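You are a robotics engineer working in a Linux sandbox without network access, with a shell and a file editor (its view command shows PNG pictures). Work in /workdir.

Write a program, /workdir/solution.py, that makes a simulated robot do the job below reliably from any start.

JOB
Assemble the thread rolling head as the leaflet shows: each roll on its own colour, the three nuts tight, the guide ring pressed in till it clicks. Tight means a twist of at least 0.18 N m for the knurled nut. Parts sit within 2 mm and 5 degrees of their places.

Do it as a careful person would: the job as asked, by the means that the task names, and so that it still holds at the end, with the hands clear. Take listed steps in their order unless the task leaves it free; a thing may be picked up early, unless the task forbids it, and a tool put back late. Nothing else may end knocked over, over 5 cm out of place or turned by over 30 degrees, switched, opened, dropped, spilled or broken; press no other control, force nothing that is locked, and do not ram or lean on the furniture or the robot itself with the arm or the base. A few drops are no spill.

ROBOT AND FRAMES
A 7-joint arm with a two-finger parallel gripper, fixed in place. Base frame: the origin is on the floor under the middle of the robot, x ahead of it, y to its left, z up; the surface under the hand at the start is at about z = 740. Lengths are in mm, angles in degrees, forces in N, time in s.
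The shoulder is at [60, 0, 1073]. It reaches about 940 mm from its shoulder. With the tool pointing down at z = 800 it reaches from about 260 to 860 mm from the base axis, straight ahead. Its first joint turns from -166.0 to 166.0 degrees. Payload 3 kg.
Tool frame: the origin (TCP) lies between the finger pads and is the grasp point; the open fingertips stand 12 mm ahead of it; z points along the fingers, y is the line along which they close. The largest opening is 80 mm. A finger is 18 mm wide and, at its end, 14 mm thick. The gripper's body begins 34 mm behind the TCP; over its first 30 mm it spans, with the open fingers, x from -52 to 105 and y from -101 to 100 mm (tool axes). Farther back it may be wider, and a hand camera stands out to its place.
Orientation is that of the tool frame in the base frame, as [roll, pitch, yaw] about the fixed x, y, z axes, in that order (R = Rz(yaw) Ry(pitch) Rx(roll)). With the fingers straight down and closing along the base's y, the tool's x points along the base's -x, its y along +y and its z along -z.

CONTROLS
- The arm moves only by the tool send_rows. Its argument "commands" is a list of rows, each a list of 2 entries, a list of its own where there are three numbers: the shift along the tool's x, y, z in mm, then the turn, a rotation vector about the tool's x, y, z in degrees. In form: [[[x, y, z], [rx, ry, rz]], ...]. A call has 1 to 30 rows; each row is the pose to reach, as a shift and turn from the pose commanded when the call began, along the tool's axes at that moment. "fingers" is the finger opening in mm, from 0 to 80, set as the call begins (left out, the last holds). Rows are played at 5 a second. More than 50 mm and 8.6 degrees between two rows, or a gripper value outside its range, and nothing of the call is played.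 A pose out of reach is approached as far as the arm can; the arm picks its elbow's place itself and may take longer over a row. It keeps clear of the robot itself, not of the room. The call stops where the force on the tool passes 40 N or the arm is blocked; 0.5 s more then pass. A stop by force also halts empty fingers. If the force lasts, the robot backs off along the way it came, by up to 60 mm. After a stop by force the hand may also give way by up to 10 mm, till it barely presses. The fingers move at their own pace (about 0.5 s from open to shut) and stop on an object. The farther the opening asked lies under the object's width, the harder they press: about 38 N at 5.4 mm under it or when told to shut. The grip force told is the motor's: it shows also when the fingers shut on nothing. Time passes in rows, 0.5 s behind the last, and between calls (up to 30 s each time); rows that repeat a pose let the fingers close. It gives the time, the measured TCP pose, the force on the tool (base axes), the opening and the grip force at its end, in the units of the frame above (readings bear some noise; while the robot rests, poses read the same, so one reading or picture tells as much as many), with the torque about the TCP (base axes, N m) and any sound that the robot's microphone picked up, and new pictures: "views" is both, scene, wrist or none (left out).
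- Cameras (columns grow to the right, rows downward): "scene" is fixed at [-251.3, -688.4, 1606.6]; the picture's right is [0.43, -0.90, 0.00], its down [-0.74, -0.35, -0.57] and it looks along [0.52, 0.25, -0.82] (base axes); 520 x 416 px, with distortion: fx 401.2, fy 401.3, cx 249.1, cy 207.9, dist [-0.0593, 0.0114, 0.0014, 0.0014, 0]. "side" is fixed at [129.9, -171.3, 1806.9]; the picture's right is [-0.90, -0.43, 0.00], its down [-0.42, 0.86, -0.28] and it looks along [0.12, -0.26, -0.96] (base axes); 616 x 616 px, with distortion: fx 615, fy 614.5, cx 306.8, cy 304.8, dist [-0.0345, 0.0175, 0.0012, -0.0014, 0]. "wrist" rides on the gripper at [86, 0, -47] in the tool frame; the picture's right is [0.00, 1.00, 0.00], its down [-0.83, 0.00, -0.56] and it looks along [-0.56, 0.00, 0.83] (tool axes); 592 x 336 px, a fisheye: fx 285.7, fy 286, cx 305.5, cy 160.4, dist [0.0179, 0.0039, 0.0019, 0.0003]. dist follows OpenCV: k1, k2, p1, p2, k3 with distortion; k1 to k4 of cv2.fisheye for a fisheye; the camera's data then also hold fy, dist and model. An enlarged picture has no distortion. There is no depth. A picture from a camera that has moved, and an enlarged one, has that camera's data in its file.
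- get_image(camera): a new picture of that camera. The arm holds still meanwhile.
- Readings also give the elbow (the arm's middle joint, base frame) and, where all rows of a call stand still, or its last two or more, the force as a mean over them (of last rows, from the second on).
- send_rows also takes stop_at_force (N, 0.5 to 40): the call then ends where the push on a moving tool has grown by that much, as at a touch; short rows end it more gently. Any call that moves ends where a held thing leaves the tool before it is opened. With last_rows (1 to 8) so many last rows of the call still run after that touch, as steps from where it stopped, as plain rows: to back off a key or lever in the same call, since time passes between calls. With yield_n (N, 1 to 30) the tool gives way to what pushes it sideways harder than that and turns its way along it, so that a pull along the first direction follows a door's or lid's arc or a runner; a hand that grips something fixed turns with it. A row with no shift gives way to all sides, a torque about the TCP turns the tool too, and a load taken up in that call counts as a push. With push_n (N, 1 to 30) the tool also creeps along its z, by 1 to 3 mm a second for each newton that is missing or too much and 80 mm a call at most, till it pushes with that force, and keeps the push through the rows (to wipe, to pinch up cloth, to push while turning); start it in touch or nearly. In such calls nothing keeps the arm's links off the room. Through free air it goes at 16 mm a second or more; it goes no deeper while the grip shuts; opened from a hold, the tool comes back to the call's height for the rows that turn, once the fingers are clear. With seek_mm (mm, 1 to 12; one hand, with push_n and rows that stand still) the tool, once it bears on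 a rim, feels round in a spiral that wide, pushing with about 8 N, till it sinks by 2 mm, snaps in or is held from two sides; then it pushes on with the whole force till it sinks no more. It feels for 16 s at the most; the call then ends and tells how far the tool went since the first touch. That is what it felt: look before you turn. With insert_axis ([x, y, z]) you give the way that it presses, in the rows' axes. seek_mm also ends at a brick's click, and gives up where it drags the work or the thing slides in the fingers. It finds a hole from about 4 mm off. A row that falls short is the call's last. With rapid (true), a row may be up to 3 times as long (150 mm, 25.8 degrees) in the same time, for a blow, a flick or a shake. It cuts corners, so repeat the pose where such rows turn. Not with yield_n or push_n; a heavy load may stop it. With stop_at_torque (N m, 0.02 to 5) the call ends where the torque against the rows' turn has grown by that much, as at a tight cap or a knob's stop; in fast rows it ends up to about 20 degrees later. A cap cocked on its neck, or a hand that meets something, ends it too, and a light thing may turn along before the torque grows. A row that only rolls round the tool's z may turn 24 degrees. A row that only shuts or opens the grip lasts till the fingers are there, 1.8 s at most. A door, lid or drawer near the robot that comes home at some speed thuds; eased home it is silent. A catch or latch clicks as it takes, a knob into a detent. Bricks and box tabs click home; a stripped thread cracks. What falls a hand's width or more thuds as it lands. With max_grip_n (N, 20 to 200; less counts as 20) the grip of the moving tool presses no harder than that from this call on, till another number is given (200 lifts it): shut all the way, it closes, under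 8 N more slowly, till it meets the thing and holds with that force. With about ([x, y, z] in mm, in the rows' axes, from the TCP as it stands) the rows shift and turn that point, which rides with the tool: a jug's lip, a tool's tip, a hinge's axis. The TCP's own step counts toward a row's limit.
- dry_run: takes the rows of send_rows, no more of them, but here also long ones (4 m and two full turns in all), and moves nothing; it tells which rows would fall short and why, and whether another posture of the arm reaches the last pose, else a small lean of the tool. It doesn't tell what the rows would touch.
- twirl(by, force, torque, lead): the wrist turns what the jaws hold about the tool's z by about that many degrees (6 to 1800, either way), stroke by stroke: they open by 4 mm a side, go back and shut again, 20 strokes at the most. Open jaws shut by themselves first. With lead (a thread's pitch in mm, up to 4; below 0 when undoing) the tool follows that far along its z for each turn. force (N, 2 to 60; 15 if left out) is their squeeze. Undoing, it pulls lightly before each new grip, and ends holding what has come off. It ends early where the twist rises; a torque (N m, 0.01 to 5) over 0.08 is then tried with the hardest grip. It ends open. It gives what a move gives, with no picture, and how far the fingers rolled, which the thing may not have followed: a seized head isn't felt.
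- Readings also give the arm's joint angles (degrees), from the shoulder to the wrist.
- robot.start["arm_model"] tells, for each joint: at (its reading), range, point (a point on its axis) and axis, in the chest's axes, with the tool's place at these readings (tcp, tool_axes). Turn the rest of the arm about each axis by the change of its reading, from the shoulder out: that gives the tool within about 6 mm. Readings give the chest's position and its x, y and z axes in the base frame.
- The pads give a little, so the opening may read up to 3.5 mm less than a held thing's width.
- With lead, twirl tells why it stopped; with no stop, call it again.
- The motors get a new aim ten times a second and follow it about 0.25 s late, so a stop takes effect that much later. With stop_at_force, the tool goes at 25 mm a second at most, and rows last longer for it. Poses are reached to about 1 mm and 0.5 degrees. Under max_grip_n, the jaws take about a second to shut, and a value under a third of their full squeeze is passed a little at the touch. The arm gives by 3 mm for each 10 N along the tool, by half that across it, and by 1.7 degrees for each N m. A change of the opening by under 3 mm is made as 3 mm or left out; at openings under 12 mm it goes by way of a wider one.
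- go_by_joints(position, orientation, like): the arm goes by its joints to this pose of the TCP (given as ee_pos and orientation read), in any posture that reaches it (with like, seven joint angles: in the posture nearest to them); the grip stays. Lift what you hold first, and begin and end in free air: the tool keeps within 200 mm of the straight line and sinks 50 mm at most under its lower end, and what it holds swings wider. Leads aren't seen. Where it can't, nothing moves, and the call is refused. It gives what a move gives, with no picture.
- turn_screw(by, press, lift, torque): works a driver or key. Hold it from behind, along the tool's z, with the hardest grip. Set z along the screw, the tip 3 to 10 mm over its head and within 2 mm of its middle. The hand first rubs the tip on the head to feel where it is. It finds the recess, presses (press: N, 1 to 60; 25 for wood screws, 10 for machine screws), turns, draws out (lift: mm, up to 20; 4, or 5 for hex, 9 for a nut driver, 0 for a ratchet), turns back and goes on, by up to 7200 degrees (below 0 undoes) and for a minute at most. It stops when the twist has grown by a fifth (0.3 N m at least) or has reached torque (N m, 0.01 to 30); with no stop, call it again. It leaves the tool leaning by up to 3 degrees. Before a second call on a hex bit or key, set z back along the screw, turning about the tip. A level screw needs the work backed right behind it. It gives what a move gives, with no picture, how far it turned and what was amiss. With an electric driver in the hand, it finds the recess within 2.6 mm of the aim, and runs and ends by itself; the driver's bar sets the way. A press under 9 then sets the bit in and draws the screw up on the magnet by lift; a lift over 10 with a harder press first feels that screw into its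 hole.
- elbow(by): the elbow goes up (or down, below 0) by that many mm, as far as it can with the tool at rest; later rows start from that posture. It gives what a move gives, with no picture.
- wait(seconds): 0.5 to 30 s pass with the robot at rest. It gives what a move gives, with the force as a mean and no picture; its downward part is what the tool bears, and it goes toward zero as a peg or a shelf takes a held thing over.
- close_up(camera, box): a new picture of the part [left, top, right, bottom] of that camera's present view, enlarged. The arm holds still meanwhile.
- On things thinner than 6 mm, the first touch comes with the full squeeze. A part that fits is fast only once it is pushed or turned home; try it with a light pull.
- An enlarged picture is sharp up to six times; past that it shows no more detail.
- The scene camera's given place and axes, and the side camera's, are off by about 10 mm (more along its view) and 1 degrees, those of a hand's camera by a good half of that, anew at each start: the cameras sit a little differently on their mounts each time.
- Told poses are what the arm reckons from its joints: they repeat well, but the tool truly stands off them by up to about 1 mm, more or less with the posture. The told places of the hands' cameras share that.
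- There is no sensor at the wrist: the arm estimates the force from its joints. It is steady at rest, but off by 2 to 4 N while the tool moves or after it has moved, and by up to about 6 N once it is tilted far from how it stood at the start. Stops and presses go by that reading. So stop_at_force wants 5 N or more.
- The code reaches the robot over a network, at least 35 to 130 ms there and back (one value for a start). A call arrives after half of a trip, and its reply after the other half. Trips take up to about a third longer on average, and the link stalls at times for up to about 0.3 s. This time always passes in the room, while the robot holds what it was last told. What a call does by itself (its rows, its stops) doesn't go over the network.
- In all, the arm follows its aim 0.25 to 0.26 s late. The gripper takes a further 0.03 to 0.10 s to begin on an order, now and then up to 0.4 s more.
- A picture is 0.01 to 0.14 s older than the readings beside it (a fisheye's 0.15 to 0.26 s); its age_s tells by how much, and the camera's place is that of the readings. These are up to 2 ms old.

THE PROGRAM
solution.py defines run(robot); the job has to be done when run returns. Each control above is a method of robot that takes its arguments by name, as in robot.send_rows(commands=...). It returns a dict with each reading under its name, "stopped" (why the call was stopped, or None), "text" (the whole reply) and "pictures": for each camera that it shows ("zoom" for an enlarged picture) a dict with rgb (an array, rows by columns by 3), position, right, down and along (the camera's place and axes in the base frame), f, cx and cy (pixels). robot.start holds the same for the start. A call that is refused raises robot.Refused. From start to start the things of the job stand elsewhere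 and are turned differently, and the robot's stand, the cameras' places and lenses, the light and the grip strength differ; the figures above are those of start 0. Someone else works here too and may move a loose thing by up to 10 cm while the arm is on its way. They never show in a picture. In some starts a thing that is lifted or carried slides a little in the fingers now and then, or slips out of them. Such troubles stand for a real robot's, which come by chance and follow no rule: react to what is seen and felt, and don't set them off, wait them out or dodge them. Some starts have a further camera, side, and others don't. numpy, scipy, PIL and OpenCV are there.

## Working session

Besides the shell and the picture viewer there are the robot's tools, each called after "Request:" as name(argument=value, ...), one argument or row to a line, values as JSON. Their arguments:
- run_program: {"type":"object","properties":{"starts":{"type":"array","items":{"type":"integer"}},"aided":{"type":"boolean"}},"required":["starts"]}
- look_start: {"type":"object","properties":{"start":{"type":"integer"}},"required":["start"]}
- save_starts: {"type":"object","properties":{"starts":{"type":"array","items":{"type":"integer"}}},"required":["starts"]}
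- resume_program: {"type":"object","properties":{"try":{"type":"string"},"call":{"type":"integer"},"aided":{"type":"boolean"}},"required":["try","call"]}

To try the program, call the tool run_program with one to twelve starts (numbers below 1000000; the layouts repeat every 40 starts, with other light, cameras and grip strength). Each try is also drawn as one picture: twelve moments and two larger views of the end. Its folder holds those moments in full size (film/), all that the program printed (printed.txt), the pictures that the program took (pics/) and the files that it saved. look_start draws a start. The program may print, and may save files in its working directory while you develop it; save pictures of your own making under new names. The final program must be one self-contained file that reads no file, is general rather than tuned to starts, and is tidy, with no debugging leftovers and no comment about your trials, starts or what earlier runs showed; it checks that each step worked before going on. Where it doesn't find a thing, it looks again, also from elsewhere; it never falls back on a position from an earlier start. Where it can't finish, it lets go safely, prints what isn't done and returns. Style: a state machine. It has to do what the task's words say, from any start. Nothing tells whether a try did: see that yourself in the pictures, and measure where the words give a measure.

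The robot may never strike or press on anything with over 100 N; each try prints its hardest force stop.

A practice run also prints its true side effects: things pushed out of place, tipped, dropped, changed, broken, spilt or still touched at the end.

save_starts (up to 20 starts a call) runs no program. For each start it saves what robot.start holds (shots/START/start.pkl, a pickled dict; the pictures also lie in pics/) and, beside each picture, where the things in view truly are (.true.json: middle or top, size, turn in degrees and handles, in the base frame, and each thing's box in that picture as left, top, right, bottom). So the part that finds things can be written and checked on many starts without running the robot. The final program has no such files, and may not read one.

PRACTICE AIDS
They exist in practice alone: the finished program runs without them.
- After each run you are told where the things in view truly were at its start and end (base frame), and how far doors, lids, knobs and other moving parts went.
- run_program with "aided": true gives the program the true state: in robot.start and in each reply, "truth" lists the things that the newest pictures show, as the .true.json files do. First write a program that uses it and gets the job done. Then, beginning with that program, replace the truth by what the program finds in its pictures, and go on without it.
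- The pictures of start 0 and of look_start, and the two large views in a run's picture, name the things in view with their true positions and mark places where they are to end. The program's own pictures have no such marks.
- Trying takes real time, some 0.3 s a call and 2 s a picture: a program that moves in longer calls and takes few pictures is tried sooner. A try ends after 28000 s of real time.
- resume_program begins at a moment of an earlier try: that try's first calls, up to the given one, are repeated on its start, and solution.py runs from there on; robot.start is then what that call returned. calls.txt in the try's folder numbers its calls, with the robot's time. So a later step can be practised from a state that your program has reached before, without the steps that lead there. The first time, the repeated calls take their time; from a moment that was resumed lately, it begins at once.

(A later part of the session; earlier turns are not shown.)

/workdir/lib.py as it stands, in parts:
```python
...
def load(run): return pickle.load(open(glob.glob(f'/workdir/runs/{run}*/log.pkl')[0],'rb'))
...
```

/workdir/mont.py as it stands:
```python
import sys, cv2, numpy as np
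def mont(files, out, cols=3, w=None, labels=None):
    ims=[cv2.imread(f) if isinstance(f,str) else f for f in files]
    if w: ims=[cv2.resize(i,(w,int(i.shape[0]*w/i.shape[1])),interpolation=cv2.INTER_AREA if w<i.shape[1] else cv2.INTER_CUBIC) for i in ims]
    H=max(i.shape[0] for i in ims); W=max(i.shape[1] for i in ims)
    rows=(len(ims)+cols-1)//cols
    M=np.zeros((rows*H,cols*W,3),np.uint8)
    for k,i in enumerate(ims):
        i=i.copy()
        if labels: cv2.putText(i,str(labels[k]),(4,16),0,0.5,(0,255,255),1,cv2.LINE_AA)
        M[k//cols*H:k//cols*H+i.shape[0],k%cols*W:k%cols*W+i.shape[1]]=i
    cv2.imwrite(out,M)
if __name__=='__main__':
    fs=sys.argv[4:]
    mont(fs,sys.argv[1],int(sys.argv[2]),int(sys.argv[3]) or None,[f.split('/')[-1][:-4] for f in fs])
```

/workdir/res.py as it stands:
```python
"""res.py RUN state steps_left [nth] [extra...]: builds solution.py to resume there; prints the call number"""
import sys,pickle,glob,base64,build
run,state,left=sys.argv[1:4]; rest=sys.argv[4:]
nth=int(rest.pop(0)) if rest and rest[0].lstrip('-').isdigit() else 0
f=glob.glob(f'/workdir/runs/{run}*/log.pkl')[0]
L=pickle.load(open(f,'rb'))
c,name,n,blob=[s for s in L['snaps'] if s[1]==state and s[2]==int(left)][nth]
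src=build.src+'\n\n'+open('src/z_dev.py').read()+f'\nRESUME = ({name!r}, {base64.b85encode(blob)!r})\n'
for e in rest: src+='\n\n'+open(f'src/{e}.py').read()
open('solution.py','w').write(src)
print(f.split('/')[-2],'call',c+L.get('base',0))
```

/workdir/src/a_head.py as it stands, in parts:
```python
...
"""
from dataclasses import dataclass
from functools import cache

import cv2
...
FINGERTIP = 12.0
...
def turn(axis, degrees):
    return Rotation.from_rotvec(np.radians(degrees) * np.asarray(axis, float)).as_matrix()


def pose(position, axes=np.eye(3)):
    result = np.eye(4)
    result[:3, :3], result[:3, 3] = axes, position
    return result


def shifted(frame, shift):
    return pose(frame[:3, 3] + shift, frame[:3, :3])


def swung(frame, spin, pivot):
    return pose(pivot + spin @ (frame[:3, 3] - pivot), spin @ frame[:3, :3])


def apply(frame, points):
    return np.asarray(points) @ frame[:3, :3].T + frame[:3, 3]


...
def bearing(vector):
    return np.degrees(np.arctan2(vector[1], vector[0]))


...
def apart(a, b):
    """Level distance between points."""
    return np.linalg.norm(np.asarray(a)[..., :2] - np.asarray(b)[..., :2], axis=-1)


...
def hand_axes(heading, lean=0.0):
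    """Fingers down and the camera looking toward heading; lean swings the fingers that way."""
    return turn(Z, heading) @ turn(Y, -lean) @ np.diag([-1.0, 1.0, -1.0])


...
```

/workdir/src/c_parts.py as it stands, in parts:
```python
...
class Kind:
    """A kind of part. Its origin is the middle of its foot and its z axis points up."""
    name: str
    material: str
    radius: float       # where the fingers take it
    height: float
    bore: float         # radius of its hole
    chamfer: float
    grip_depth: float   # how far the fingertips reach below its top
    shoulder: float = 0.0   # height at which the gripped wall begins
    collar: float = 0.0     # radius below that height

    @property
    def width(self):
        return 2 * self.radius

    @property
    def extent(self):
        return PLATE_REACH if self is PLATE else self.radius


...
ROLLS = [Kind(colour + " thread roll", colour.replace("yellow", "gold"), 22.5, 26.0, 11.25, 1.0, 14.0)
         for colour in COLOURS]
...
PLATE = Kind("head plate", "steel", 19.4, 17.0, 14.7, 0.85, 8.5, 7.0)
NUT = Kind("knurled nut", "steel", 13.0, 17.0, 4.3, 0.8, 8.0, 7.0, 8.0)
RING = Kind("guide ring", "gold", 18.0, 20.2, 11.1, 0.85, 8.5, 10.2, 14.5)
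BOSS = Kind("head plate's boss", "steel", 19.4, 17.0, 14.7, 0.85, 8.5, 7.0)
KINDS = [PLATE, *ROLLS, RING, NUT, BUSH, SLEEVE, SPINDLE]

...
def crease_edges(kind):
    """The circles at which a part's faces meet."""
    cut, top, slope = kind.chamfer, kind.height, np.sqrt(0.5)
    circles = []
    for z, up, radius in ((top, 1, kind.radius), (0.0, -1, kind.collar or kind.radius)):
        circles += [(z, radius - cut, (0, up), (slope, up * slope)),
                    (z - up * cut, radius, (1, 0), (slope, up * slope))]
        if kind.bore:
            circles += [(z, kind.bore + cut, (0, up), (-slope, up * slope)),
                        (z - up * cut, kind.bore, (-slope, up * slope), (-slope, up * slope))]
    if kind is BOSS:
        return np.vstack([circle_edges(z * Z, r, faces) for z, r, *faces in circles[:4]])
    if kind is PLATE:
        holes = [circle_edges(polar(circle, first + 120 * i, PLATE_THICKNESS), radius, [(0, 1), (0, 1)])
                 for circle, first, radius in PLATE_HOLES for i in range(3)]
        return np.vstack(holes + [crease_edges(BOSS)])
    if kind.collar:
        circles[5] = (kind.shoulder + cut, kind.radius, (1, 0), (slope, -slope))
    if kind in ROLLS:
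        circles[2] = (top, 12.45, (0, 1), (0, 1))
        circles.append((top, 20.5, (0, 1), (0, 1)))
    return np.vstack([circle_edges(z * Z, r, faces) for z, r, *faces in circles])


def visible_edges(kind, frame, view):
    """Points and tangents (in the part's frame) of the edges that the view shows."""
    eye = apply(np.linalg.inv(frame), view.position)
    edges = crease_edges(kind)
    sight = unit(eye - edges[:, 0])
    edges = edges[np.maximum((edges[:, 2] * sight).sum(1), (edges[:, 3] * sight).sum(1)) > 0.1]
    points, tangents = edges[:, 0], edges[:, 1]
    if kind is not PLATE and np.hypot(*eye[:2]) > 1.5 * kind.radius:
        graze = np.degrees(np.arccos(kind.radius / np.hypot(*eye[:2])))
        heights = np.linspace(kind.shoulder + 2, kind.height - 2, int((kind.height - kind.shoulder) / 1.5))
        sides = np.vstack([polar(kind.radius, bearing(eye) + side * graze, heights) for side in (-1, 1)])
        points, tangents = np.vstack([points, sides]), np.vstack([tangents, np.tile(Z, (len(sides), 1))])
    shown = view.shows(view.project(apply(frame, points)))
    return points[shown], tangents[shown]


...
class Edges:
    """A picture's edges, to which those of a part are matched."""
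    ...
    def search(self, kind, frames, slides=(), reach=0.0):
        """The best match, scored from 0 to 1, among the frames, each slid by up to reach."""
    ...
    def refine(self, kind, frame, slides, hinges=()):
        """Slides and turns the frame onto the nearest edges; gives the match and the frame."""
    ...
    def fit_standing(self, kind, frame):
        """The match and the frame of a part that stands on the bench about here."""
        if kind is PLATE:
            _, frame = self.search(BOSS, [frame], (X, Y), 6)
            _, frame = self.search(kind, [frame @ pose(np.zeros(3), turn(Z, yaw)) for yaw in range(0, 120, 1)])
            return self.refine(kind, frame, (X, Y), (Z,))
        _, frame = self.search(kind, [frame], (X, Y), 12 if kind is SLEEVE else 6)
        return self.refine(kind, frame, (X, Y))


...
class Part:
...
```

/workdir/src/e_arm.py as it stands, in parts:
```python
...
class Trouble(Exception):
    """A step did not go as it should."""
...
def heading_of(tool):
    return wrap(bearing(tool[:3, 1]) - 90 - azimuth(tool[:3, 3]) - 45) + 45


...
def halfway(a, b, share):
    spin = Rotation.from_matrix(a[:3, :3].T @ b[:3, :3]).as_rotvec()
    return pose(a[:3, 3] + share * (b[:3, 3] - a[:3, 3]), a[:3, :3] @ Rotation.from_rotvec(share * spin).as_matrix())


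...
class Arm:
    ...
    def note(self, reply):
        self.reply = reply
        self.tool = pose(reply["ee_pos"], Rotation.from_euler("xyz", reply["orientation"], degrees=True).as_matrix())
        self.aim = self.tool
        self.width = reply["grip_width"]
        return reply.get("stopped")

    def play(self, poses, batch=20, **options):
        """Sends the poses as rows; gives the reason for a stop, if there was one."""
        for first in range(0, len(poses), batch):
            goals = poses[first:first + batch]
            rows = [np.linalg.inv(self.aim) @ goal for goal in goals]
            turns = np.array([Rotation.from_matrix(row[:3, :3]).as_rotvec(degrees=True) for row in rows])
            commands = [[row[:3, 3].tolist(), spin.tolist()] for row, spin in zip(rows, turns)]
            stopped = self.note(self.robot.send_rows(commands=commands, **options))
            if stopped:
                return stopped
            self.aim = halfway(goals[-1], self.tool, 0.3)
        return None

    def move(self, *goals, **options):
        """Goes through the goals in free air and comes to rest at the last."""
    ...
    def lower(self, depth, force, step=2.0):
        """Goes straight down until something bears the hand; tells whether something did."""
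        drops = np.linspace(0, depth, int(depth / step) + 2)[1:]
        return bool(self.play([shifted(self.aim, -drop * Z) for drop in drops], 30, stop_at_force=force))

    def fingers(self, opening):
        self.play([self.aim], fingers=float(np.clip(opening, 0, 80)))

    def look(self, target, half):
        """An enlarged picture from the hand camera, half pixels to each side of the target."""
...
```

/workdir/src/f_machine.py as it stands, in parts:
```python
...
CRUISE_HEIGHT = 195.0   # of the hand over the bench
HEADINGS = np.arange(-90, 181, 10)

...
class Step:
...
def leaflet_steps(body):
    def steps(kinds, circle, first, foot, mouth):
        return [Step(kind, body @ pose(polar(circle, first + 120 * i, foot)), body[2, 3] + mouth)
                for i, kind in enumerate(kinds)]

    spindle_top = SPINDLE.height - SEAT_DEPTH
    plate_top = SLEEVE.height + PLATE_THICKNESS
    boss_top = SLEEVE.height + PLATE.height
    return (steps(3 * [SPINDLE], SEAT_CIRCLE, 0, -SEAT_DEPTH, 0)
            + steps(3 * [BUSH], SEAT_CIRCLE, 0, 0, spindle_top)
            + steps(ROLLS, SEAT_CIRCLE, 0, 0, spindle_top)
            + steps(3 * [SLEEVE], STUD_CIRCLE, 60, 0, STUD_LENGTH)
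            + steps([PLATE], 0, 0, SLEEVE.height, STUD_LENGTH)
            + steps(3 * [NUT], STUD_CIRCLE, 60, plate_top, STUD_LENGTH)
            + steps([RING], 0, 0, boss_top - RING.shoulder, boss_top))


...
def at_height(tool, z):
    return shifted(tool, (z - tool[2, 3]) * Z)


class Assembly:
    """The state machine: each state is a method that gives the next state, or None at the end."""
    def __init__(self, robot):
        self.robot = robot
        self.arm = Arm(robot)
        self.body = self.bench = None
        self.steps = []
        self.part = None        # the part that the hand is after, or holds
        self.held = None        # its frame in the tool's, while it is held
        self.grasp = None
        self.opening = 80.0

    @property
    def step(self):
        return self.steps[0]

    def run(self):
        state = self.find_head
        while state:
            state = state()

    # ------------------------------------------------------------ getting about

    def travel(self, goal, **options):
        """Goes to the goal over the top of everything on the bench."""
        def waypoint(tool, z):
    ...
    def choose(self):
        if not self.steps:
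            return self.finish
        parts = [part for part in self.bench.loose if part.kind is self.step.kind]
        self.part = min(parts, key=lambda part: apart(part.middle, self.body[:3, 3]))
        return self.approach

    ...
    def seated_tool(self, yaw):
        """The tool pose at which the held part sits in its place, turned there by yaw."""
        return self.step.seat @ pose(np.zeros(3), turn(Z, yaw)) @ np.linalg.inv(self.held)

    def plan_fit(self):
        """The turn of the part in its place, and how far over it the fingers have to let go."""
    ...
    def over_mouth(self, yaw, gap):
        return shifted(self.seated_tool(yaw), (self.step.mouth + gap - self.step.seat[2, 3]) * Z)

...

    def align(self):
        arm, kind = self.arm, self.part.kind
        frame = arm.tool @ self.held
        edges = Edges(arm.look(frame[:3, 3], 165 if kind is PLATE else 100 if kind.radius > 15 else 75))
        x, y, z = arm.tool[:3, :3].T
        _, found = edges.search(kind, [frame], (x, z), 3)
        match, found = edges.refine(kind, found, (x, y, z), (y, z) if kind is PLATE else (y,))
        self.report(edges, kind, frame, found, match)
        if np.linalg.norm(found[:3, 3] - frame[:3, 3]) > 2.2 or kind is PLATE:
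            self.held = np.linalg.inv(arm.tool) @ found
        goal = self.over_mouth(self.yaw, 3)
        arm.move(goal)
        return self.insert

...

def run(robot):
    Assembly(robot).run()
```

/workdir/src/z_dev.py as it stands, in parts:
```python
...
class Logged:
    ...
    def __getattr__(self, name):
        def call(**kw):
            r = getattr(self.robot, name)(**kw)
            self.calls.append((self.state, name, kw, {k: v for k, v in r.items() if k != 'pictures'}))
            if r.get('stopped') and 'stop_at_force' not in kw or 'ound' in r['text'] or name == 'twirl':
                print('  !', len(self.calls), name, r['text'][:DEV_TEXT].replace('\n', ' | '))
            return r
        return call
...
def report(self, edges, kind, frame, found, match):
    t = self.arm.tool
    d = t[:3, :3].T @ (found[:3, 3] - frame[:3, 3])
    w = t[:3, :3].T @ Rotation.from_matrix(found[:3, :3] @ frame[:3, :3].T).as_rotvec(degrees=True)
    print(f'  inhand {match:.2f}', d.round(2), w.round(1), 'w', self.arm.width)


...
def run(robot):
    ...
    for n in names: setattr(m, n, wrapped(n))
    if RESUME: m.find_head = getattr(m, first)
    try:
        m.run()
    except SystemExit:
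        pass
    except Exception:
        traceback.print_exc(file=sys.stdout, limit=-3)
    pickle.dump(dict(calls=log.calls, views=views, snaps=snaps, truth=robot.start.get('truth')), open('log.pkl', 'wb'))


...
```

Request:
resume_program(
  try="008_start2",
  call=265,
  aided=true,
)

```text
start 2: the program ran to its end; ended at 548 s after 64 calls; force stops 0; side effects: none; picture: runs/010_start2/film.png
truly, at the start (base frame, mm): roll spindle middle [306.0, 178.0, 763.0], turned 92.0 degrees; bronze bush middle [568.0, 156.0, 753.0], turned -17.0 degrees; red thread roll middle [469.0, 453.0, 753.0], turned 73.0 degrees; spacer sleeve middle [335.0, 248.0, 753.0], turned 162.0 degrees; roll spindle middle [323.0, 379.0, 763.0], turned 163.0 degrees; bronze bush middle [255.0, 433.0, 753.0], turned -30.0 degrees; yellow thread roll middle [192.0, 411.0, 753.0], turned -23.0 degrees; spacer sleeve middle [808.0, 236.0, 753.0], turned -97.0 degrees; roll spindle middle [201.0, 557.0, 763.0], turned -126.0 degrees; bronze bush middle [224.0, 635.0, 753.0], turned -21.0 degrees; blue thread roll middle [287.0, 324.0, 753.0], turned 125.0 degrees; spacer sleeve middle [716.0, 103.0, 753.0], turned -41.0 degrees; head plate middle [748.0, -34.0, 748.0], turned -27.0 degrees; knurled nut middle [725.0, 297.0, 748.0], turned -12.0 degrees; knurled nut middle [587.0, -28.0, 748.0], turned 69.0 degrees; knurled nut middle [615.0, 94.0, 748.0], turned 39.0 degrees
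truly, at the end (base frame, mm): roll spindle middle [520.0, 282.0, 820.0], turned 84.0 degrees; bronze bush middle [464.0, 267.0, 823.0], turned 3.0 degrees; red thread roll middle [464.0, 267.0, 823.0], turned 98.0 degrees; spacer sleeve middle [502.0, 240.0, 823.0], turned -144.0 degrees; roll spindle middle [465.0, 267.0, 820.0], turned 153.0 degrees; yellow thread roll middle [479.0, 323.0, 823.0], turned -38.0 degrees; spacer sleeve middle [438.0, 304.0, 823.0], turned -147.0 degrees; roll spindle middle [479.0, 322.0, 820.0], turned -167.0 degrees; blue thread roll middle [520.0, 282.0, 823.0], turned 91.0 degrees; head plate middle [494.0, 297.0, 845.0], turned -45.0 degrees; knurled nut middle [725.0, 297.0, 748.0], turned -12.0 degrees; knurled nut middle [587.0, -28.0, 748.0], turned 69.0 degrees; knurled nut middle [501.0, 240.0, 858.0], turned -19.0 degrees; flanged guide ring middle [488.0, 291.0, 855.0], turned -17.0 degrees; leaflet middle [606.0, 529.0, 873.0], turned -46.0 degrees; spindle holder middle [361.0, 516.0, 749.0], turned -45.0 degrees
.0)]
inch 505.5 h 127 z 61.4 xy [ 0.9 -0.8] [-1.8, 0.3, 1.6] 0.07 25.1 q -29.8 -136.1 None
inch 506.5 h 123 z 61.3 xy [ 0.8 -0.8] [-2.3, 0.2, 0.8] 0.02 25.1 q -30.2 -132.3 None
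inch 507.4 h 119 z 61.3 xy [ 0.8 -0.9] [-1.5, 0.0, 1.7] 0.12 25.1 q -30.6 -128.5 None
inch 508.4 h 115 z 61.3 xy [ 0.8 -0.9] [-1.2, 0.2, 1.8] 0.11 25.1 q -31.0 -124.7 None
inch 509.4 h 111 z 61.3 xy [ 0.7 -1. ] [-1.2, -0.7, 1.8] 0.05 25.1 q -31.4 -120.9 None
inch 510.3 h 107 z 61.3 xy [ 0.7 -1. ] [-1.4, 0.2, 2.4] -0.03 25.1 q -31.9 -117.0 None
inch 511.2 h 103 z 61.3 xy [ 0.6 -1.1] [-0.6, 0.3, 1.3] 0.01 25.1 q -32.3 -113.2 None
inch 512.2 h 99 z 61.3 xy [ 0.6 -1.1] [-0.9, 0.2, 1.4] 0.05 25.1 q -32.7 -109.3 None
[([501.0, 240.0, 858.0], [850.0, 867.0], -19.0)]
open 513.5 h 99 z 61.3 xy [ 0.6 -1.1] [-0.4, 0.3, 1.4] 0.05 34.1 q -32.7 -109.3 None
choose c36 t515 guide ring
  inhand 0.69 [-0.26  0.05  0.43] [-0.   0.1 -0. ] w 35.0
  left 1.5 True [-0.5, 0.5, 4.5] short 0
press 35.2 [-1.1, 0.8, 6.2] chest axes: [[1.0, 0.0, 0.0001], [0.0, 1.0, 0.0], 
press 35.2 [-1.4, 0.3, 9.3] chest axes: [[1.0, 0.0, 0.0001], [0.0, 1.0, 0.0001
press 35.2 [-2.3, 0.0, 11.5] chest axes: [[1.0, 0.0, 0.0002], [0.0, 1.0, 0.0001
press 35.1 [-3.1, -0.4, 14.2] chest axes: [[1.0, 0.0, 0.0002], [0.0, 1.0, 0.0001
press 35.4 [-4.1, -0.9, 16.7] chest axes: [[1.0, 0.0, 0.0003], [0.0, 1.0, 0.0002
press 35.2 [-4.7, -1.1, 18.5] chest axes: [[1.0, 0.0, 0.0004], [0.0, 1.0, 0.0002
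press 35.0 [-4.5, -1.0, 18.1] chest axes: [[1.0, 0.0, 0.0003], [0.0, 1.0, 0.0002
press 34.0 [-2.7, -1.6, 18.8] chest axes: [[1.0, 0.0, 0.0003], [0.0, 1.0, 0.0002
press 33.2 [-1.9, 0.4, 18.5] chest axes: [[1.0, 0.0, 0.0003], [0.0, 1.0, 0.0002
press 32.2 [-2.0, 0.1, 19.5] chest axes: [[1.0, 0.0, 0.0003], [0.0, 1.0, 0.0002
press 32.2 [-2.2, 0.0, 20.3] chest axes: [[1.0, 0.0, 0.0003], [0.0, 1.0, 0.0002
press 32.2 [-2.6, -0.7, 22.8] chest axes: [[1.0, 0.0, 0.0004], [0.0, 1.0, 0.0002
press 32.2 [-3.3, -1.2, 25.7] chest axes: [[1.0, 0.0, 0.0004], [0.0, 1.0, 0.0003
press 32.2 [-4.1, -1.6, 28.3] chest axes: [[1.0, 0.0, 0.0005], [0.0, 1.0, 0.0003
Traceback (most recent call last):
  File "solution.py", line 1196, in g
    return f(m)
  File "solution.py", line 1257, in press
    arm.move(at_height(arm.aim, self.body[2, 3] + 95))
    ~~~~~~~~^^^^^^^^^^^^^^^^^^^^^^^^^^^^^^^^^^^^^^^^^^
  File "solution.py", line 792, in move
    raise Trouble(f"the arm did not get there ({stopped or 'out of reach'})")
<run_path>.Trouble: the arm did not get there (out of reach)
```

```bash
cd /workdir && head -14 runs/010_start2/printed.txt | cut -c1-220; python3 - <<'E'
from lib import *
L=load('010')
for c in L['calls'][-22:]:
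    r=c[3]; print(c[0],c[1],r.get('ee_pos'),r.get('force'),[k for k in r if 'ound' in k], r['text'].split('\n')[-1][:100] if 'chest' not in r['text'].split('\n')[-1] else '', [l for l in r['text'].split('\n') if 'lick' in l])
print([t for t in L['calls'][-2][3].get('truth',[]) ][:0])
E
```

```text
  inhand 0.68 [-0.19  0.06  5.23] [-0.  -0.   1.2] w 37.5
  left 0.2 False [-0.8, 1.0, 3.0] short 0
choose c5 t473 knurled nut
  inhand 0.65 [ 0.02  0.08 -0.33] [0.  0.2 0. ] w 24.5
  left 7.9 True [-1.0, 0.5, 1.6] short 0
[([501.0, 240.0, 860.0], [851.0, 868.0], 67.0)]
turn 488.7 h -85 z 62.3 xy [ 0.7 -1.2] [-1.7, -5.9, 2.5] -0.02 24.5 q -65.8 54.3 None
back 493.0 h 176 z 62.6 xy [0.3 0.3] [-0.9, -0.4, 1.3] -0.06 34.4 q -22.6 -182.2 None
turn 497.7 h -85 z 62.1 xy [-0.4  0.2] [-3.8, -3.4, 4.4] -0.06 24.8 q -65.3 54.0 None
back 502.3 h 175 z 61.3 xy [0.5 0.9] [-0.3, 0.0, 2.4] -0.13 33.8 q -23.3 -182.3 None
  ! 24 send_rows time_s: 504.5 | ee_pos: [502.0, 239.6, 870.9] | orientation: [179.9, 0.0, -20.4] | force: [-0.7, 0.7, 1.2] | moment: [0.05, -0.04, 0.06] | grip_width: 25.1 | finger_force: 36.7 | joint angles: [59.0, 14.
turn 504.5 h 131 z 61.4 xy [ 0.9 -0.7] [-0.7, 0.7, 1.2] 0.06 25.1 q -29.4 -140.1 stopped in row 3: the torque grew by the amount asked; the c
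[([501.0, 240.0, 859.0], [850.0, 867.0], 13.0)]
inch 505.5 h 127 z 61.4 xy [ 0.9 -0.8] [-1.8, 0.3, 1.6] 0.07 25.1 q -29.8 -136.1 None
grip send_rows [648.2, 184.0, 763.8] [-0.8, -0.3, 1.4] []  []
grip send_rows [648.1, 184.0, 763.8] [-0.8, -0.5, 1.4] []  []
carry send_rows [487.9, 291.1, 893.5] [-0.9, 0.4, 1.0] []  []
align close_up None None [] 2.49 times; it has an f, cx and cy of its own []
align send_rows [488.1, 290.8, 880.0] [-0.9, 0.3, 1.8] []  []
insert send_rows [487.8, 291.3, 869.1] [-0.5, 0.5, 4.5] [] stopped in row 8: the force on the tool changed by as much as was asked; the commanded pose now lies []
press send_rows [487.9, 291.3, 869.0] [-1.1, 0.8, 6.2] []  []
press send_rows [488.0, 291.4, 869.0] [-1.4, 0.3, 9.3] []  []
press send_rows [488.1, 291.4, 869.0] [-2.3, 0.0, 11.5] []  []
press send_rows [488.2, 291.4, 868.9] [-3.1, -0.4, 14.2] []  []
press send_rows [488.4, 291.5, 869.2] [-4.1, -0.9, 16.7] []  []
press send_rows [488.5, 291.5, 869.0] [-4.7, -1.1, 18.5] []  []
press send_rows [488.5, 291.6, 868.8] [-4.5, -1.0, 18.1] []  []
press send_rows [488.5, 291.8, 867.8] [-2.7, -1.6, 18.8] []  []
press send_rows [488.5, 291.6, 867.0] [-1.9, 0.4, 18.5] []  []
press send_rows [488.6, 291.8, 866.0] [-2.0, 0.1, 19.5] []  []
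press send_rows [488.6, 291.8, 866.0] [-2.2, 0.0, 20.3] []  []
press send_rows [488.6, 291.8, 866.0] [-2.6, -0.7, 22.8] []  []
press send_rows [488.7, 291.9, 866.0] [-3.3, -1.2, 25.7] []  []
press send_rows [488.7, 291.9, 866.0] [-4.1, -1.6, 28.3] []  []
press send_rows [487.9, 291.0, 860.5] [0.3, 0.5, 2.3] []  []
press send_rows [487.7, 291.0, 897.0] [-0.5, -0.5, 1.4] []  []
[]
```

View /workdir/runs/010_start2/film.png

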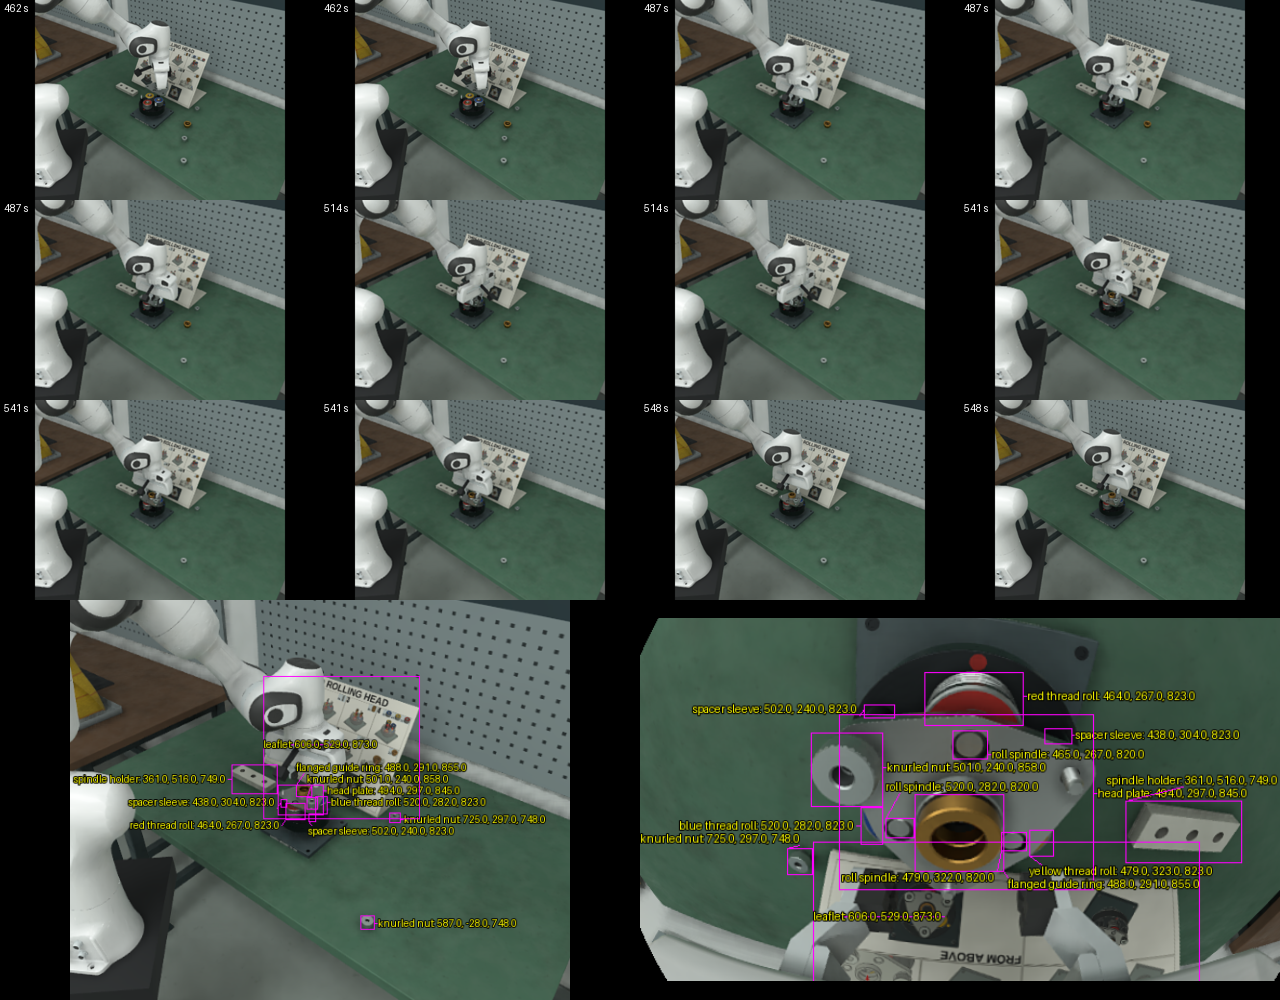

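```bash
cd /workdir && python3 - <<'E'
p='/workdir/src/e_arm.py'; s=open(p).read()
s=s.replace('''            self.aim = halfway(goals[-1], self.tool, 0.3)
''','''            self.aim = goals[-1]
''')
s=s.replace('''({stopped or 'out of reach'})")
''','''({stopped or 'out of reach'})")
        self.aim = halfway(self.aim, self.tool, 0.3)
''')
open(p,'w').write(s)
E
cat > src/x1.py <<'E'
def tr(m, name):
    r = m.robot.get_image(camera='wrist')
    return [(t['foot_top_z'], t.get('yaw')) for t in r.get('truth', []) if name in t['name'] and apart(t['centre'], m.step.seat[:3, 3]) < 10]

def roll(arm, by, per, dz=0.0, wait=0, **kw):
    n = int(np.ceil(abs(by) / per))
    rows = wait * [[[0, 0, 0], [0, 0, 0]]] + [[[0, 0, dz * k / n], [0, 0, by * k / n]] for k in range(1, n + 1)]
    return arm.note(arm.robot.send_rows(commands=rows, **kw))

def tighten(self):
    arm = self.arm
    def show(tag, st, t=False):
        r = arm.reply
        print(tag, round(r['time_s']), 'h', round(heading_of(arm.tool)), 'z', round(arm.tool[2, 3] - self.body[2, 3], 1), r['force'], r['moment'][2], r['grip_width'], r['finger_force'], str(st)[:40] if st else '', tr(self, 'nut') if t else '')
    for k in range(11):
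        low = arm.tool[2, 3] - self.body[2, 3] - 54
        st = roll(arm, heading_of(arm.tool) + 70, 23, min(0.85, low), 3, fingers=0)
        show('turn', st, k > 6)
        st = roll(arm, -240, 23, 0, 2, fingers=34)
    show('open', st)
    st = roll(arm, 40, 20); show('open fwd', st)
    st = roll(arm, 1e-3, 23, fingers=0); show('shut', st)
    for k in range(5):
        st = roll(arm, 4, 2); show('inch', st)
    st = roll(arm, 40, 8); show('more', st, True)
    st = roll(arm, -1e-3, 23, fingers=34); show('open', st)
    arm.move(at_height(arm.aim, self.body[2, 3] + 95))
    self.bench.fitted.append(Part(NUT, self.step.seat))
    self.steps = self.steps[-1:]
    return self.choose

def press(self):
    arm = self.arm
    arm.fingers(42)
    arm.move(at_height(arm.aim, self.body[2, 3] + 75))
    print(tr(self, 'ring'))
    arm.fingers(15)
    arm.lower(12, 8, 1.5)
    for k in range(12):
        arm.play([shifted(arm.aim, -0.5 * Z), shifted(arm.aim, -1.0 * Z)])
        r = arm.reply
        print('press', round(arm.tool[2, 3] - 12 - self.body[2, 3], 1), r['force'], r['text'].split('\n')[-1][:50] if 'chest' not in r['text'].split('\n')[-1] else '')
        if r['force'][2] > 33: break
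    arm.move(at_height(arm.aim, self.body[2, 3] + 95), fingers=50)
    arm.look(self.step.seat[:3, 3], 80)
    print(tr(self, 'ring'))
    return None
Assembly.tighten = tighten
Assembly.press = press
DEV_TEXT = 900
E
python3 res.py 008 align 5 x1
```

```text
008_start2 call 265
```

Request:
resume_program(
  try="008_start2",
  call=265,
  aided=true,
)

```text
start 2: the program ran to its end; ended at 604 s after 80 calls; force stops 1, the hardest at 40 N; side effects: head guide is still touched; picture: runs/011_start2/film.png
truly, at the start (base frame, mm): roll spindle middle [306.0, 178.0, 763.0], turned 92.0 degrees; bronze bush middle [568.0, 156.0, 753.0], turned -17.0 degrees; red thread roll middle [469.0, 453.0, 753.0], turned 73.0 degrees; spacer sleeve middle [335.0, 248.0, 753.0], turned 162.0 degrees; roll spindle middle [323.0, 379.0, 763.0], turned 163.0 degrees; bronze bush middle [255.0, 433.0, 753.0], turned -30.0 degrees; yellow thread roll middle [192.0, 411.0, 753.0], turned -23.0 degrees; spacer sleeve middle [808.0, 236.0, 753.0], turned -97.0 degrees; roll spindle middle [201.0, 557.0, 763.0], turned -126.0 degrees; bronze bush middle [224.0, 635.0, 753.0], turned -21.0 degrees; blue thread roll middle [287.0, 324.0, 753.0], turned 125.0 degrees; spacer sleeve middle [716.0, 103.0, 753.0], turned -41.0 degrees; head plate middle [748.0, -34.0, 748.0], turned -27.0 degrees; knurled nut middle [725.0, 297.0, 748.0], turned -12.0 degrees; knurled nut middle [587.0, -28.0, 748.0], turned 69.0 degrees; knurled nut middle [615.0, 94.0, 748.0], turned 39.0 degrees
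truly, at the end (base frame, mm): roll spindle middle [520.0, 282.0, 820.0], turned 83.0 degrees; bronze bush middle [464.0, 267.0, 823.0], turned 3.0 degrees; red thread roll middle [464.0, 267.0, 823.0], turned 98.0 degrees; spacer sleeve middle [502.0, 240.0, 823.0], turned -144.0 degrees; roll spindle middle [464.0, 267.0, 820.0], turned 153.0 degrees; yellow thread roll middle [479.0, 323.0, 823.0], turned -38.0 degrees; spacer sleeve middle [438.0, 304.0, 823.0], turned -148.0 degrees; roll spindle middle [479.0, 322.0, 819.0], turned -167.0 degrees; blue thread roll middle [520.0, 282.0, 823.0], turned 91.0 degrees; head plate middle [493.0, 296.0, 845.0], turned -45.0 degrees; knurled nut middle [725.0, 297.0, 748.0], turned -12.0 degrees; knurled nut middle [587.0, -28.0, 748.0], turned 69.0 degrees; knurled nut middle [501.0, 240.0, 852.0], turned 36.0 degrees; flanged guide ring middle [487.0, 290.0, 854.0], turned -12.0 degrees; leaflet middle [606.0, 529.0, 873.0], turned -46.0 degrees; spindle holder middle [361.0, 516.0, 749.0], turned -45.0 degrees
.1 [0.3, -2.1, 2.0] 0.39 24.5 36.8  [([844.0, 861.0], 37.0)]
turn 558 h -70 z 54.0 [-2.3, -3.2, 2.4] 0.37 24.5 36.2  [([844.0, 861.0], 36.0)]
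open 561 h 170 z 54.4 [-1.0, 0.0, 1.2] -0.06 34.4 0.1  
open fwd 562 h 129 z 54.3 [-1.0, -1.0, 1.0] 0.06 34.4 0.1  
shut 563 h 130 z 54.0 [-2.8, -4.1, 2.1] -0.01 25.1 36.7  
inch 564 h 126 z 54.1 [-0.7, -2.9, 0.9] 0.31 25.1 37.2  
inch 565 h 122 z 54.1 [-1.7, -3.2, 1.7] 0.15 24.8 36.5  
inch 566 h 118 z 54.1 [-2.3, -4.4, 1.3] 0.06 24.5 37.3  
inch 567 h 114 z 54.1 [0.1, -0.7, 0.7] 0.18 24.5 36.9  
inch 568 h 110 z 54.1 [-1.6, -3.7, 1.9] 0.35 24.5 36.8  
more 569 h 70 z 54.3 [-1.9, -0.7, 1.6] 0.19 25.1 36.8  [([844.0, 861.0], 36.0)]
open 570 h 70 z 54.3 [-1.5, 0.1, 1.2] 0.09 34.1 0.0  
choose c51 t571 guide ring
  inhand 0.68 [-0.73 -0.02  0.33] [-0.   0.2 -0. ] w 35.0
  left 8.4 True [-1.3, -0.8, 2.0] short 0
[([845.0, 865.0], -12.0)]
press 55.7 [-0.7, -0.4, 4.9] 
press 55.7 [-1.5, -1.0, 7.4] 
press 55.6 [-2.3, -1.2, 9.9] 
press 55.6 [-3.0, -1.7, 12.5] 
press 55.5 [-3.9, -2.2, 15.1] 
press 55.5 [-4.8, -2.4, 17.8] 
press 55.5 [-5.5, -3.0, 20.1] 
press 55.4 [-6.2, -3.5, 22.9] 
press 54.4 [-6.1, -3.5, 22.7] heard: snap
press 54.4 [-7.2, -3.6, 26.4] 
press 54.4 [-8.1, -4.2, 29.3] 
press 54.4 [-8.7, -4.5, 31.6] 
  ! 78 send_rows time_s: 604.1 | ee_pos: [488.5, 291.5, 875.2] | orientation: [179.9, -0.2, -127.4] | force: [0.4, 0.5, -0.2] | moment: [0.06, 0.02, 0.0] | grip_width: 38.4 | finger_force: 0.2 | joint angles: [76.7, 18.2, -41.3, 133.1, 21.1, 35.1, -33.3] | elbow: [149.0, 141.1, 1353.9] | joints allow a turn about the tool's z of: [180.0, -190.0] | chest position: [0.1, 0.4, 1073.0] | chest axes: [[1.0, 0.0, -0.0001], [0.0, 1.0, -0.0003], [0.0001, 0.0003, 1.0]] | stops so far: 1, the hardest at 40 N | stopped in row 2: the force on the tool passed its limit at 40 N (the readings are from after the stop); the commanded pose is now the measured one
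Traceback (most recent call last):
  File "solution.py", line 1197, in g
    return f(m)
  File "solution.py", line 1260, in press
    arm.move(at_height(arm.aim, self.body[2, 3] + 95), fingers=50)
    ~~~~~~~~^^^^^^^^^^^^^^^^^^^^^^^^^^^^^^^^^^^^^^^^^^^^^^^^^^^^^^
  File "solution.py", line 792, in move
    raise Trouble(f"the arm did not get there ({stopped or 'out of reach'})")
<run_path>.Trouble: the arm did not get there (stopped in row 2: the force on the tool passed its limit at 40 N (the readings are from after the stop); the commanded pose is now the measured one)
```

```bash
cd /workdir && head -24 runs/011_start2/printed.txt | cut -c1-160
```

```text
  inhand 0.68 [-0.19  0.06  5.23] [-0.  -0.   1.2] w 37.5
  left 0.2 False [-0.4, 0.4, 3.2] short 0
choose c5 t472 knurled nut
  inhand 0.66 [-0.   -0.01 -0.3 ] [ 0.   0.2 -0. ] w 24.5
  left 7.9 True [-1.8, 0.7, 1.0] short 0
turn 489 h -70 z 62.6 [-0.8, -3.1, 1.6] -0.02 24.5 36.9  
turn 496 h -71 z 61.3 [-0.1, -0.9, 2.3] 0.01 24.5 36.8  
turn 502 h -70 z 60.8 [0.5, -1.6, 2.6] -0.07 24.5 36.8  
turn 509 h -70 z 59.6 [-1.1, -4.8, 1.5] 0.0 24.5 37.1  
turn 516 h -71 z 59.3 [-1.4, -1.6, 1.0] 0.05 24.5 37.5  
turn 523 h -71 z 58.3 [-1.4, -4.1, 1.1] -0.04 24.5 36.8  
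turn 530 h -71 z 57.5 [-2.1, -3.0, 1.9] 0.06 24.5 36.9  
turn 536 h -71 z 56.6 [-3.5, -0.4, 3.3] 0.0 24.5 36.9  [([845.0, 862.0], 92.0)]
turn 544 h -70 z 56.1 [-1.6, -3.6, 2.2] -0.04 24.5 36.7  [([844.0, 861.0], -147.0)]
turn 551 h -70 z 55.1 [0.3, -2.1, 2.0] 0.39 24.5 36.8  [([844.0, 861.0], 37.0)]
turn 558 h -70 z 54.0 [-2.3, -3.2, 2.4] 0.37 24.5 36.2  [([844.0, 861.0], 36.0)]
open 561 h 170 z 54.4 [-1.0, 0.0, 1.2] -0.06 34.4 0.1  
open fwd 562 h 129 z 54.3 [-1.0, -1.0, 1.0] 0.06 34.4 0.1  
shut 563 h 130 z 54.0 [-2.8, -4.1, 2.1] -0.01 25.1 36.7  
inch 564 h 126 z 54.1 [-0.7, -2.9, 0.9] 0.31 25.1 37.2  
inch 565 h 122 z 54.1 [-1.7, -3.2, 1.7] 0.15 24.8 36.5  
inch 566 h 118 z 54.1 [-2.3, -4.4, 1.3] 0.06 24.5 37.3  
inch 567 h 114 z 54.1 [0.1, -0.7, 0.7] 0.18 24.5 36.9  
inch 568 h 110 z 54.1 [-1.6, -3.7, 1.9] 0.35 24.5 36.8  
```

```bash
cd /workdir
python3 - <<'E'
from lib import *
L=load('011')
for c in L['calls']:
    if 'heard' in c[3]['text']: print({k:v for k,v in c[3].items() if k not in('text','truth')})
E
python3 - <<'E'
p='/workdir/src/e_arm.py'; s=open(p).read()
s=s.replace('''    def fingers(self, opening):''','''    def feel_in(self, width, force):
        """Presses straight down, feeling round for the hole where the part bears on a rim."""
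        down = self.aim[:3, :3].T @ -Z
        self.note(self.robot.send_rows(commands=2 * [[[0, 0, 0], [0, 0, 0]]], push_n=force, seek_mm=width,
                                       insert_axis=down.tolist()))

    def roll(self, degrees, sink, opening):
        """Sets the fingers, then turns the upright hand clockwise while it sinks."""
        shares = np.r_[np.zeros(3), np.linspace(0, 1, int(abs(degrees) / 23) + 2)[1:]]
        goal = shifted(self.aim, -sink * Z) @ pose(np.zeros(3), turn(Z, degrees))
        commands = [[[0, 0, sink * share], [0, 0, degrees * share]] for share in shares]
        if self.note(self.robot.send_rows(commands=commands, fingers=opening)):
            raise Trouble("the hand met something while it turned")
        self.aim = goal

    def fingers(self, opening):''')
s=s.replace('''        self.width = reply["grip_width"]
''','''        self.width = reply["grip_width"]
        self.clicked = any(sound in reply.get("text", "") for sound in ("snap", "click"))
''')
open(p,'w').write(s)

p='/workdir/src/c_parts.py'; s=open(p).read()
s=s.replace('''KINDS = [''','''KINDS = [''')
open(p,'w').write(s)

p='/workdir/src/f_machine.py'; s=open(p).read()
a=s.index('    def align(self):'); b=s.index('def run(robot)')
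s=s[:a]+'''    def measure_hold(self):
        """Looks how the part lies in the fingers now."""
        arm, kind = self.arm, self.part.kind
        if not self.holding():
            raise Trouble("the part has slipped out")
        frame = arm.tool @ self.held
        edges = Edges(arm.look(frame[:3, 3], 165 if kind is PLATE else 100 if kind.radius > 15 else 75))
        x, y, z = arm.tool[:3, :3].T
        spins = (Z,) if kind is PLATE else ()
        match, found = edges.refine(kind, frame, (np.cross(y, Z), y), spins)
        tilted = [swung(shifted(frame, -5 * Z), turn(y, tilt), arm.tool[:3, 3]) for tilt in range(-12, 13, 3)]
        _, slid = edges.search(kind, tilted, (np.cross(y, Z), Z), 8)
        slid_match, slid = edges.refine(kind, slid, (x, y, z), (y, *spins))
        self.report(edges, kind, frame, found, match)
        self.report(edges, kind, frame, slid, slid_match)
        if slid_match > match + 0.08:
            match, found = slid_match, slid
        if match < 0.4:
            raise Trouble("the part is not seen in the fingers")
        self.held = np.linalg.inv(arm.tool) @ found

    def holding(self):
        return self.held is not None and -4.5 < self.arm.width - self.part.kind.width < 1.5

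    def align(self):
        self.measure_hold()
        self.yaw, self.short = self.plan_fit()
        self.arm.move(self.over_mouth(self.yaw, 15), self.over_mouth(self.yaw, 3))
        return self.insert

    def insert(self):
        arm, kind = self.arm, self.part.kind
        stop = self.seated_tool(self.yaw)[2, 3] + self.short + kind.rest
        arm.lower(arm.tool[2, 3] - stop + (0 if self.short else 1.5), 8)
        print("  left", round(arm.tool[2, 3] - stop, 1), arm.reply["force"], "short", self.short)
        if arm.tool[2, 3] - stop > 1.5:
            arm.feel_in(4, 10)
            print("  seek left", round(arm.tool[2, 3] - stop, 1), arm.reply["force"], arm.reply["text"].split("\\n")[-1])
        if arm.tool[2, 3] - stop > 1.5 + 10 * 0:
            raise Trouble("the part does not go in")
        return self.tighten if kind is NUT else self.release

    def tighten(self):
        """Runs the nut down stroke by stroke, until the fingers slip on it against a firm twist."""
        arm, seat = self.arm, self.step.seat[:3, 3]
        lowest = seat[2] + NUT.height - NUT.grip_depth + FINGERTIP
        self.held = None
        firm = turned = 0
        while firm < 3:
            if turned > 360 * (NUT.rest / THREAD_PITCH + 5):
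                raise Trouble("the nut does not get tight")
            if heading_of(arm.aim) < -50:
                arm.roll(heading_of(arm.aim) - 165, 0, NUT.width + 8)
            stroke = 11 if firm else heading_of(arm.aim) + 70
            arm.roll(stroke, np.clip(arm.aim[2, 3] - lowest, 0, THREAD_PITCH * stroke / 360), 0)
            if arm.width < NUT.width - 4.5:
                raise Trouble("the nut is not on its stud")
            turned += max(stroke, 40)
            firm += arm.reply["moment"][2] > FIRM_TWIST
            self.twists.append(arm.reply["moment"][2])
        print("  twists", self.twists[-12:], turned)
        self.twists = []
        return self.release

    def release(self):
        arm, kind = self.arm, self.part.kind
        arm.fingers(kind.width + 6)
        self.held = None
        arm.move(at_height(arm.aim, self.body[2, 3] + 100))
        return self.press if kind is RING else self.check

    def press(self):
        """Presses the ring home with the fingertips."""
        arm = self.arm
        top = self.step.seat[2, 3] + RING.height
        arm.move(pose([*self.step.seat[:2, 3], top + FINGERTIP + 14], hand_axes(bearing(arm.aim[:3, 1]) - 90)), fingers=16)
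        arm.lower(16, 7, 1.5)
        contact = arm.aim
        clicked = False
        for squeeze in (5, 7, 8.5, 10, 11.5, 13):
            stopped = arm.play([halfway(arm.aim, shifted(contact, -squeeze * Z), share) for share in (0.33, 0.67, 1)])
            clicked = arm.clicked
            print("  press", round(arm.tool[2, 3] - FINGERTIP - top, 1), arm.reply["force"], clicked)
            if stopped or clicked or arm.reply["force"][2] > 33:
                break
        arm.move(shifted(contact, 10 * Z), at_height(contact, self.body[2, 3] + 100))
        arm.fingers(60)
        return self.check

    def height_in_place(self, step):
        """How far the part stands over its seat, or None where it is not seen there."""
        edges = Edges(self.arm.look(apply(step.seat, step.kind.height * Z), 130 if step.kind is PLATE else 70))
        crown = step.kind if step.kind is PLATE else step.kind.crown
        _, found = edges.search(crown, [shifted(step.seat, 8 * Z)], (Z,), 12)
        match, found = edges.refine(crown, found, (Z, self.arm.tool[:3, 1]))
        print(f"  check {match:.2f}", (found[:3, 3] - step.seat[:3, 3]).round(1))
        return found[2, 3] - step.seat[2, 3] if match > 0.45 else None

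    def check(self):
        height = self.height_in_place(self.step)
        self.bench.fitted.append(Part(self.step.kind, self.step.seat))
        self.steps.pop(0)
        self.tries = 0
        return self.choose

    def finish(self):
        self.arm.move(at_height(self.arm.aim, self.bench.z + CRUISE_HEIGHT + 50))
        return None

    def recover(self):
        arm = self.arm
        self.tries += 1
        if self.tries > 2:
            return None
        if self.holding():
            return self.carry
        self.held = None
        arm.move(at_height(arm.aim, max(arm.aim[2, 3], self.bench.z + CRUISE_HEIGHT)))
        arm.fingers(80)
        self.bench.loose = []
        return self.survey


'''+s[b:]
s=s.replace('''        while state:
            state = state()
''','''        while state:
            try:
                state = state()
            except Trouble as trouble:
                print(f"{self.step.kind.name}: {trouble}")
                state = self.recover
''')
s=s.replace('''        self.opening = 80.0
''','''        self.opening = 80.0
        self.tries = 0
        self.twists = []
''')
s=s.replace('''HEADINGS =''','''THREAD_PITCH = 1.25
FIRM_TWIST = 0.22       # N m
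HEADINGS =''')
s=s.replace('''        self.part = min(parts''','''        if not parts:
            raise Trouble("not found")
        self.part = min(parts''')
s=s.replace("boss_top - RING.shoulder, boss_top","boss_top - RING.shoulder + 0.3, boss_top")
open(p,'w').write(s)

p='/workdir/src/c_parts.py'; s=open(p).read()
s=s.replace('''    collar: float = 0.0     # radius below that height
''','''    collar: float = 0.0     # radius below that height
    rest: float = 0.0       # how far over its seat it rests until it is screwed or pressed home
    top_only: bool = False  # whether only the edges of its top are to be matched
''')
s=s.replace('''    @property
    def extent(self):''','''    @cached_property
    def crown(self):
        return replace(self, top_only=True)

    @property
    def extent(self):''')
s=s.replace("8.0, 7.0, 8.0)","8.0, 7.0, 8.0, 7.9)").replace("10.2, 14.5)","10.2, 14.5, 1.1)")
s=s.replace('''BOSS = Kind("head plate's boss", "steel", 19.4, 17.0, 14.7, 0.85, 8.5, 7.0)\n''','').replace('BOSS, [frame]','PLATE.crown, [frame]').replace('crease_edges(BOSS)','crease_edges(PLATE.crown)')
a=s.index('    if kind is BOSS:'); b=s.index('    if kind is PLATE:\n        holes')
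s=s[:a]+s[b:]
s=s.replace('''    if kind in ROLLS:
        circles[2]''','''    if kind.name.endswith("roll"):
        circles[2]''')
s=s.replace("for z, r, *faces in circles])","for z, r, *faces in circles if z > top / 2 + 2 or not kind.top_only])")
s=s.replace("if kind is not PLATE and np.hypot","if kind is not PLATE and not kind.top_only and np.hypot")
open(p,'w').write(s)
p='/workdir/src/a_head.py'; s=open(p).read()
s=s.replace('import dataclass\n','import dataclass, replace\n').replace('import cache\n','import cache, cached_property\n')
open(p,'w').write(s)
p='/workdir/src/z_dev.py'; s=open(p).read()
s=s.replace("or 'ound' in r['text'] or name == 'twirl':","or 'heard' in r['text']:")
s=s.replace("""print('  !', len(self.calls), name, r['text'][:DEV_TEXT].replace('\\n', ' | '))""","""print('  !', len(self.calls), self.state, r.get('ee_pos'), r.get('grip_width'), r.get('stopped'), r.get('heard'))""")
s=s.replace("""    pickle.dump(dict(calls""","""    print('END', 'steps left', len(m.steps))
    pickle.dump(dict(calls""")
open(p,'w').write(s)
E
python3 build.py z_dev && python3 t_det.py | cut -c1-40
```

```text
{'stopped': None, 'time_s': 600.5, 'ee_pos': [487.8, 290.6, 875.9], 'orientation': [179.9, 0.1, -127.5], 'force': [-6.1, -3.5, 22.7], 'moment': [-0.08, -0.05, 0.07], 'grip_width': 14.9, 'finger_force': 0.1, 'joint angles': [77.0, 18.1, -41.5, 133.4, 21.3, 34.7, -33.4], 'elbow': [148.9, 140.1, 1353.9], "joints allow a turn about the tool's z of": [180.0, -190.0], 'chest position': [-0.4, -0.4, 1073.1], 'chest axes': [[1.0, 0.0, 0.0004], [0.0, 1.0, 0.0003], [-0.0004, -0.0003, 1.0]], 'heard': 'snap'}
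2 0.3 2.9 17 True 210 [('ze bush', 0.65,
   missing []
4 0.3 2.5 17 True 210 [('spindle', 0.64,
   missing []
5 0.2 2.4 17 True 210 [('ze bush', 0.59,
   missing []
11 0.2 2.6 17 True 210 [('ze bush', 0.63
   missing []
14 0.3 2.3 17 True 212 [('spindle', 0.63
   missing []
17 0.2 2.5 17 True 212 [('ze bush', 0.65
   missing []
```

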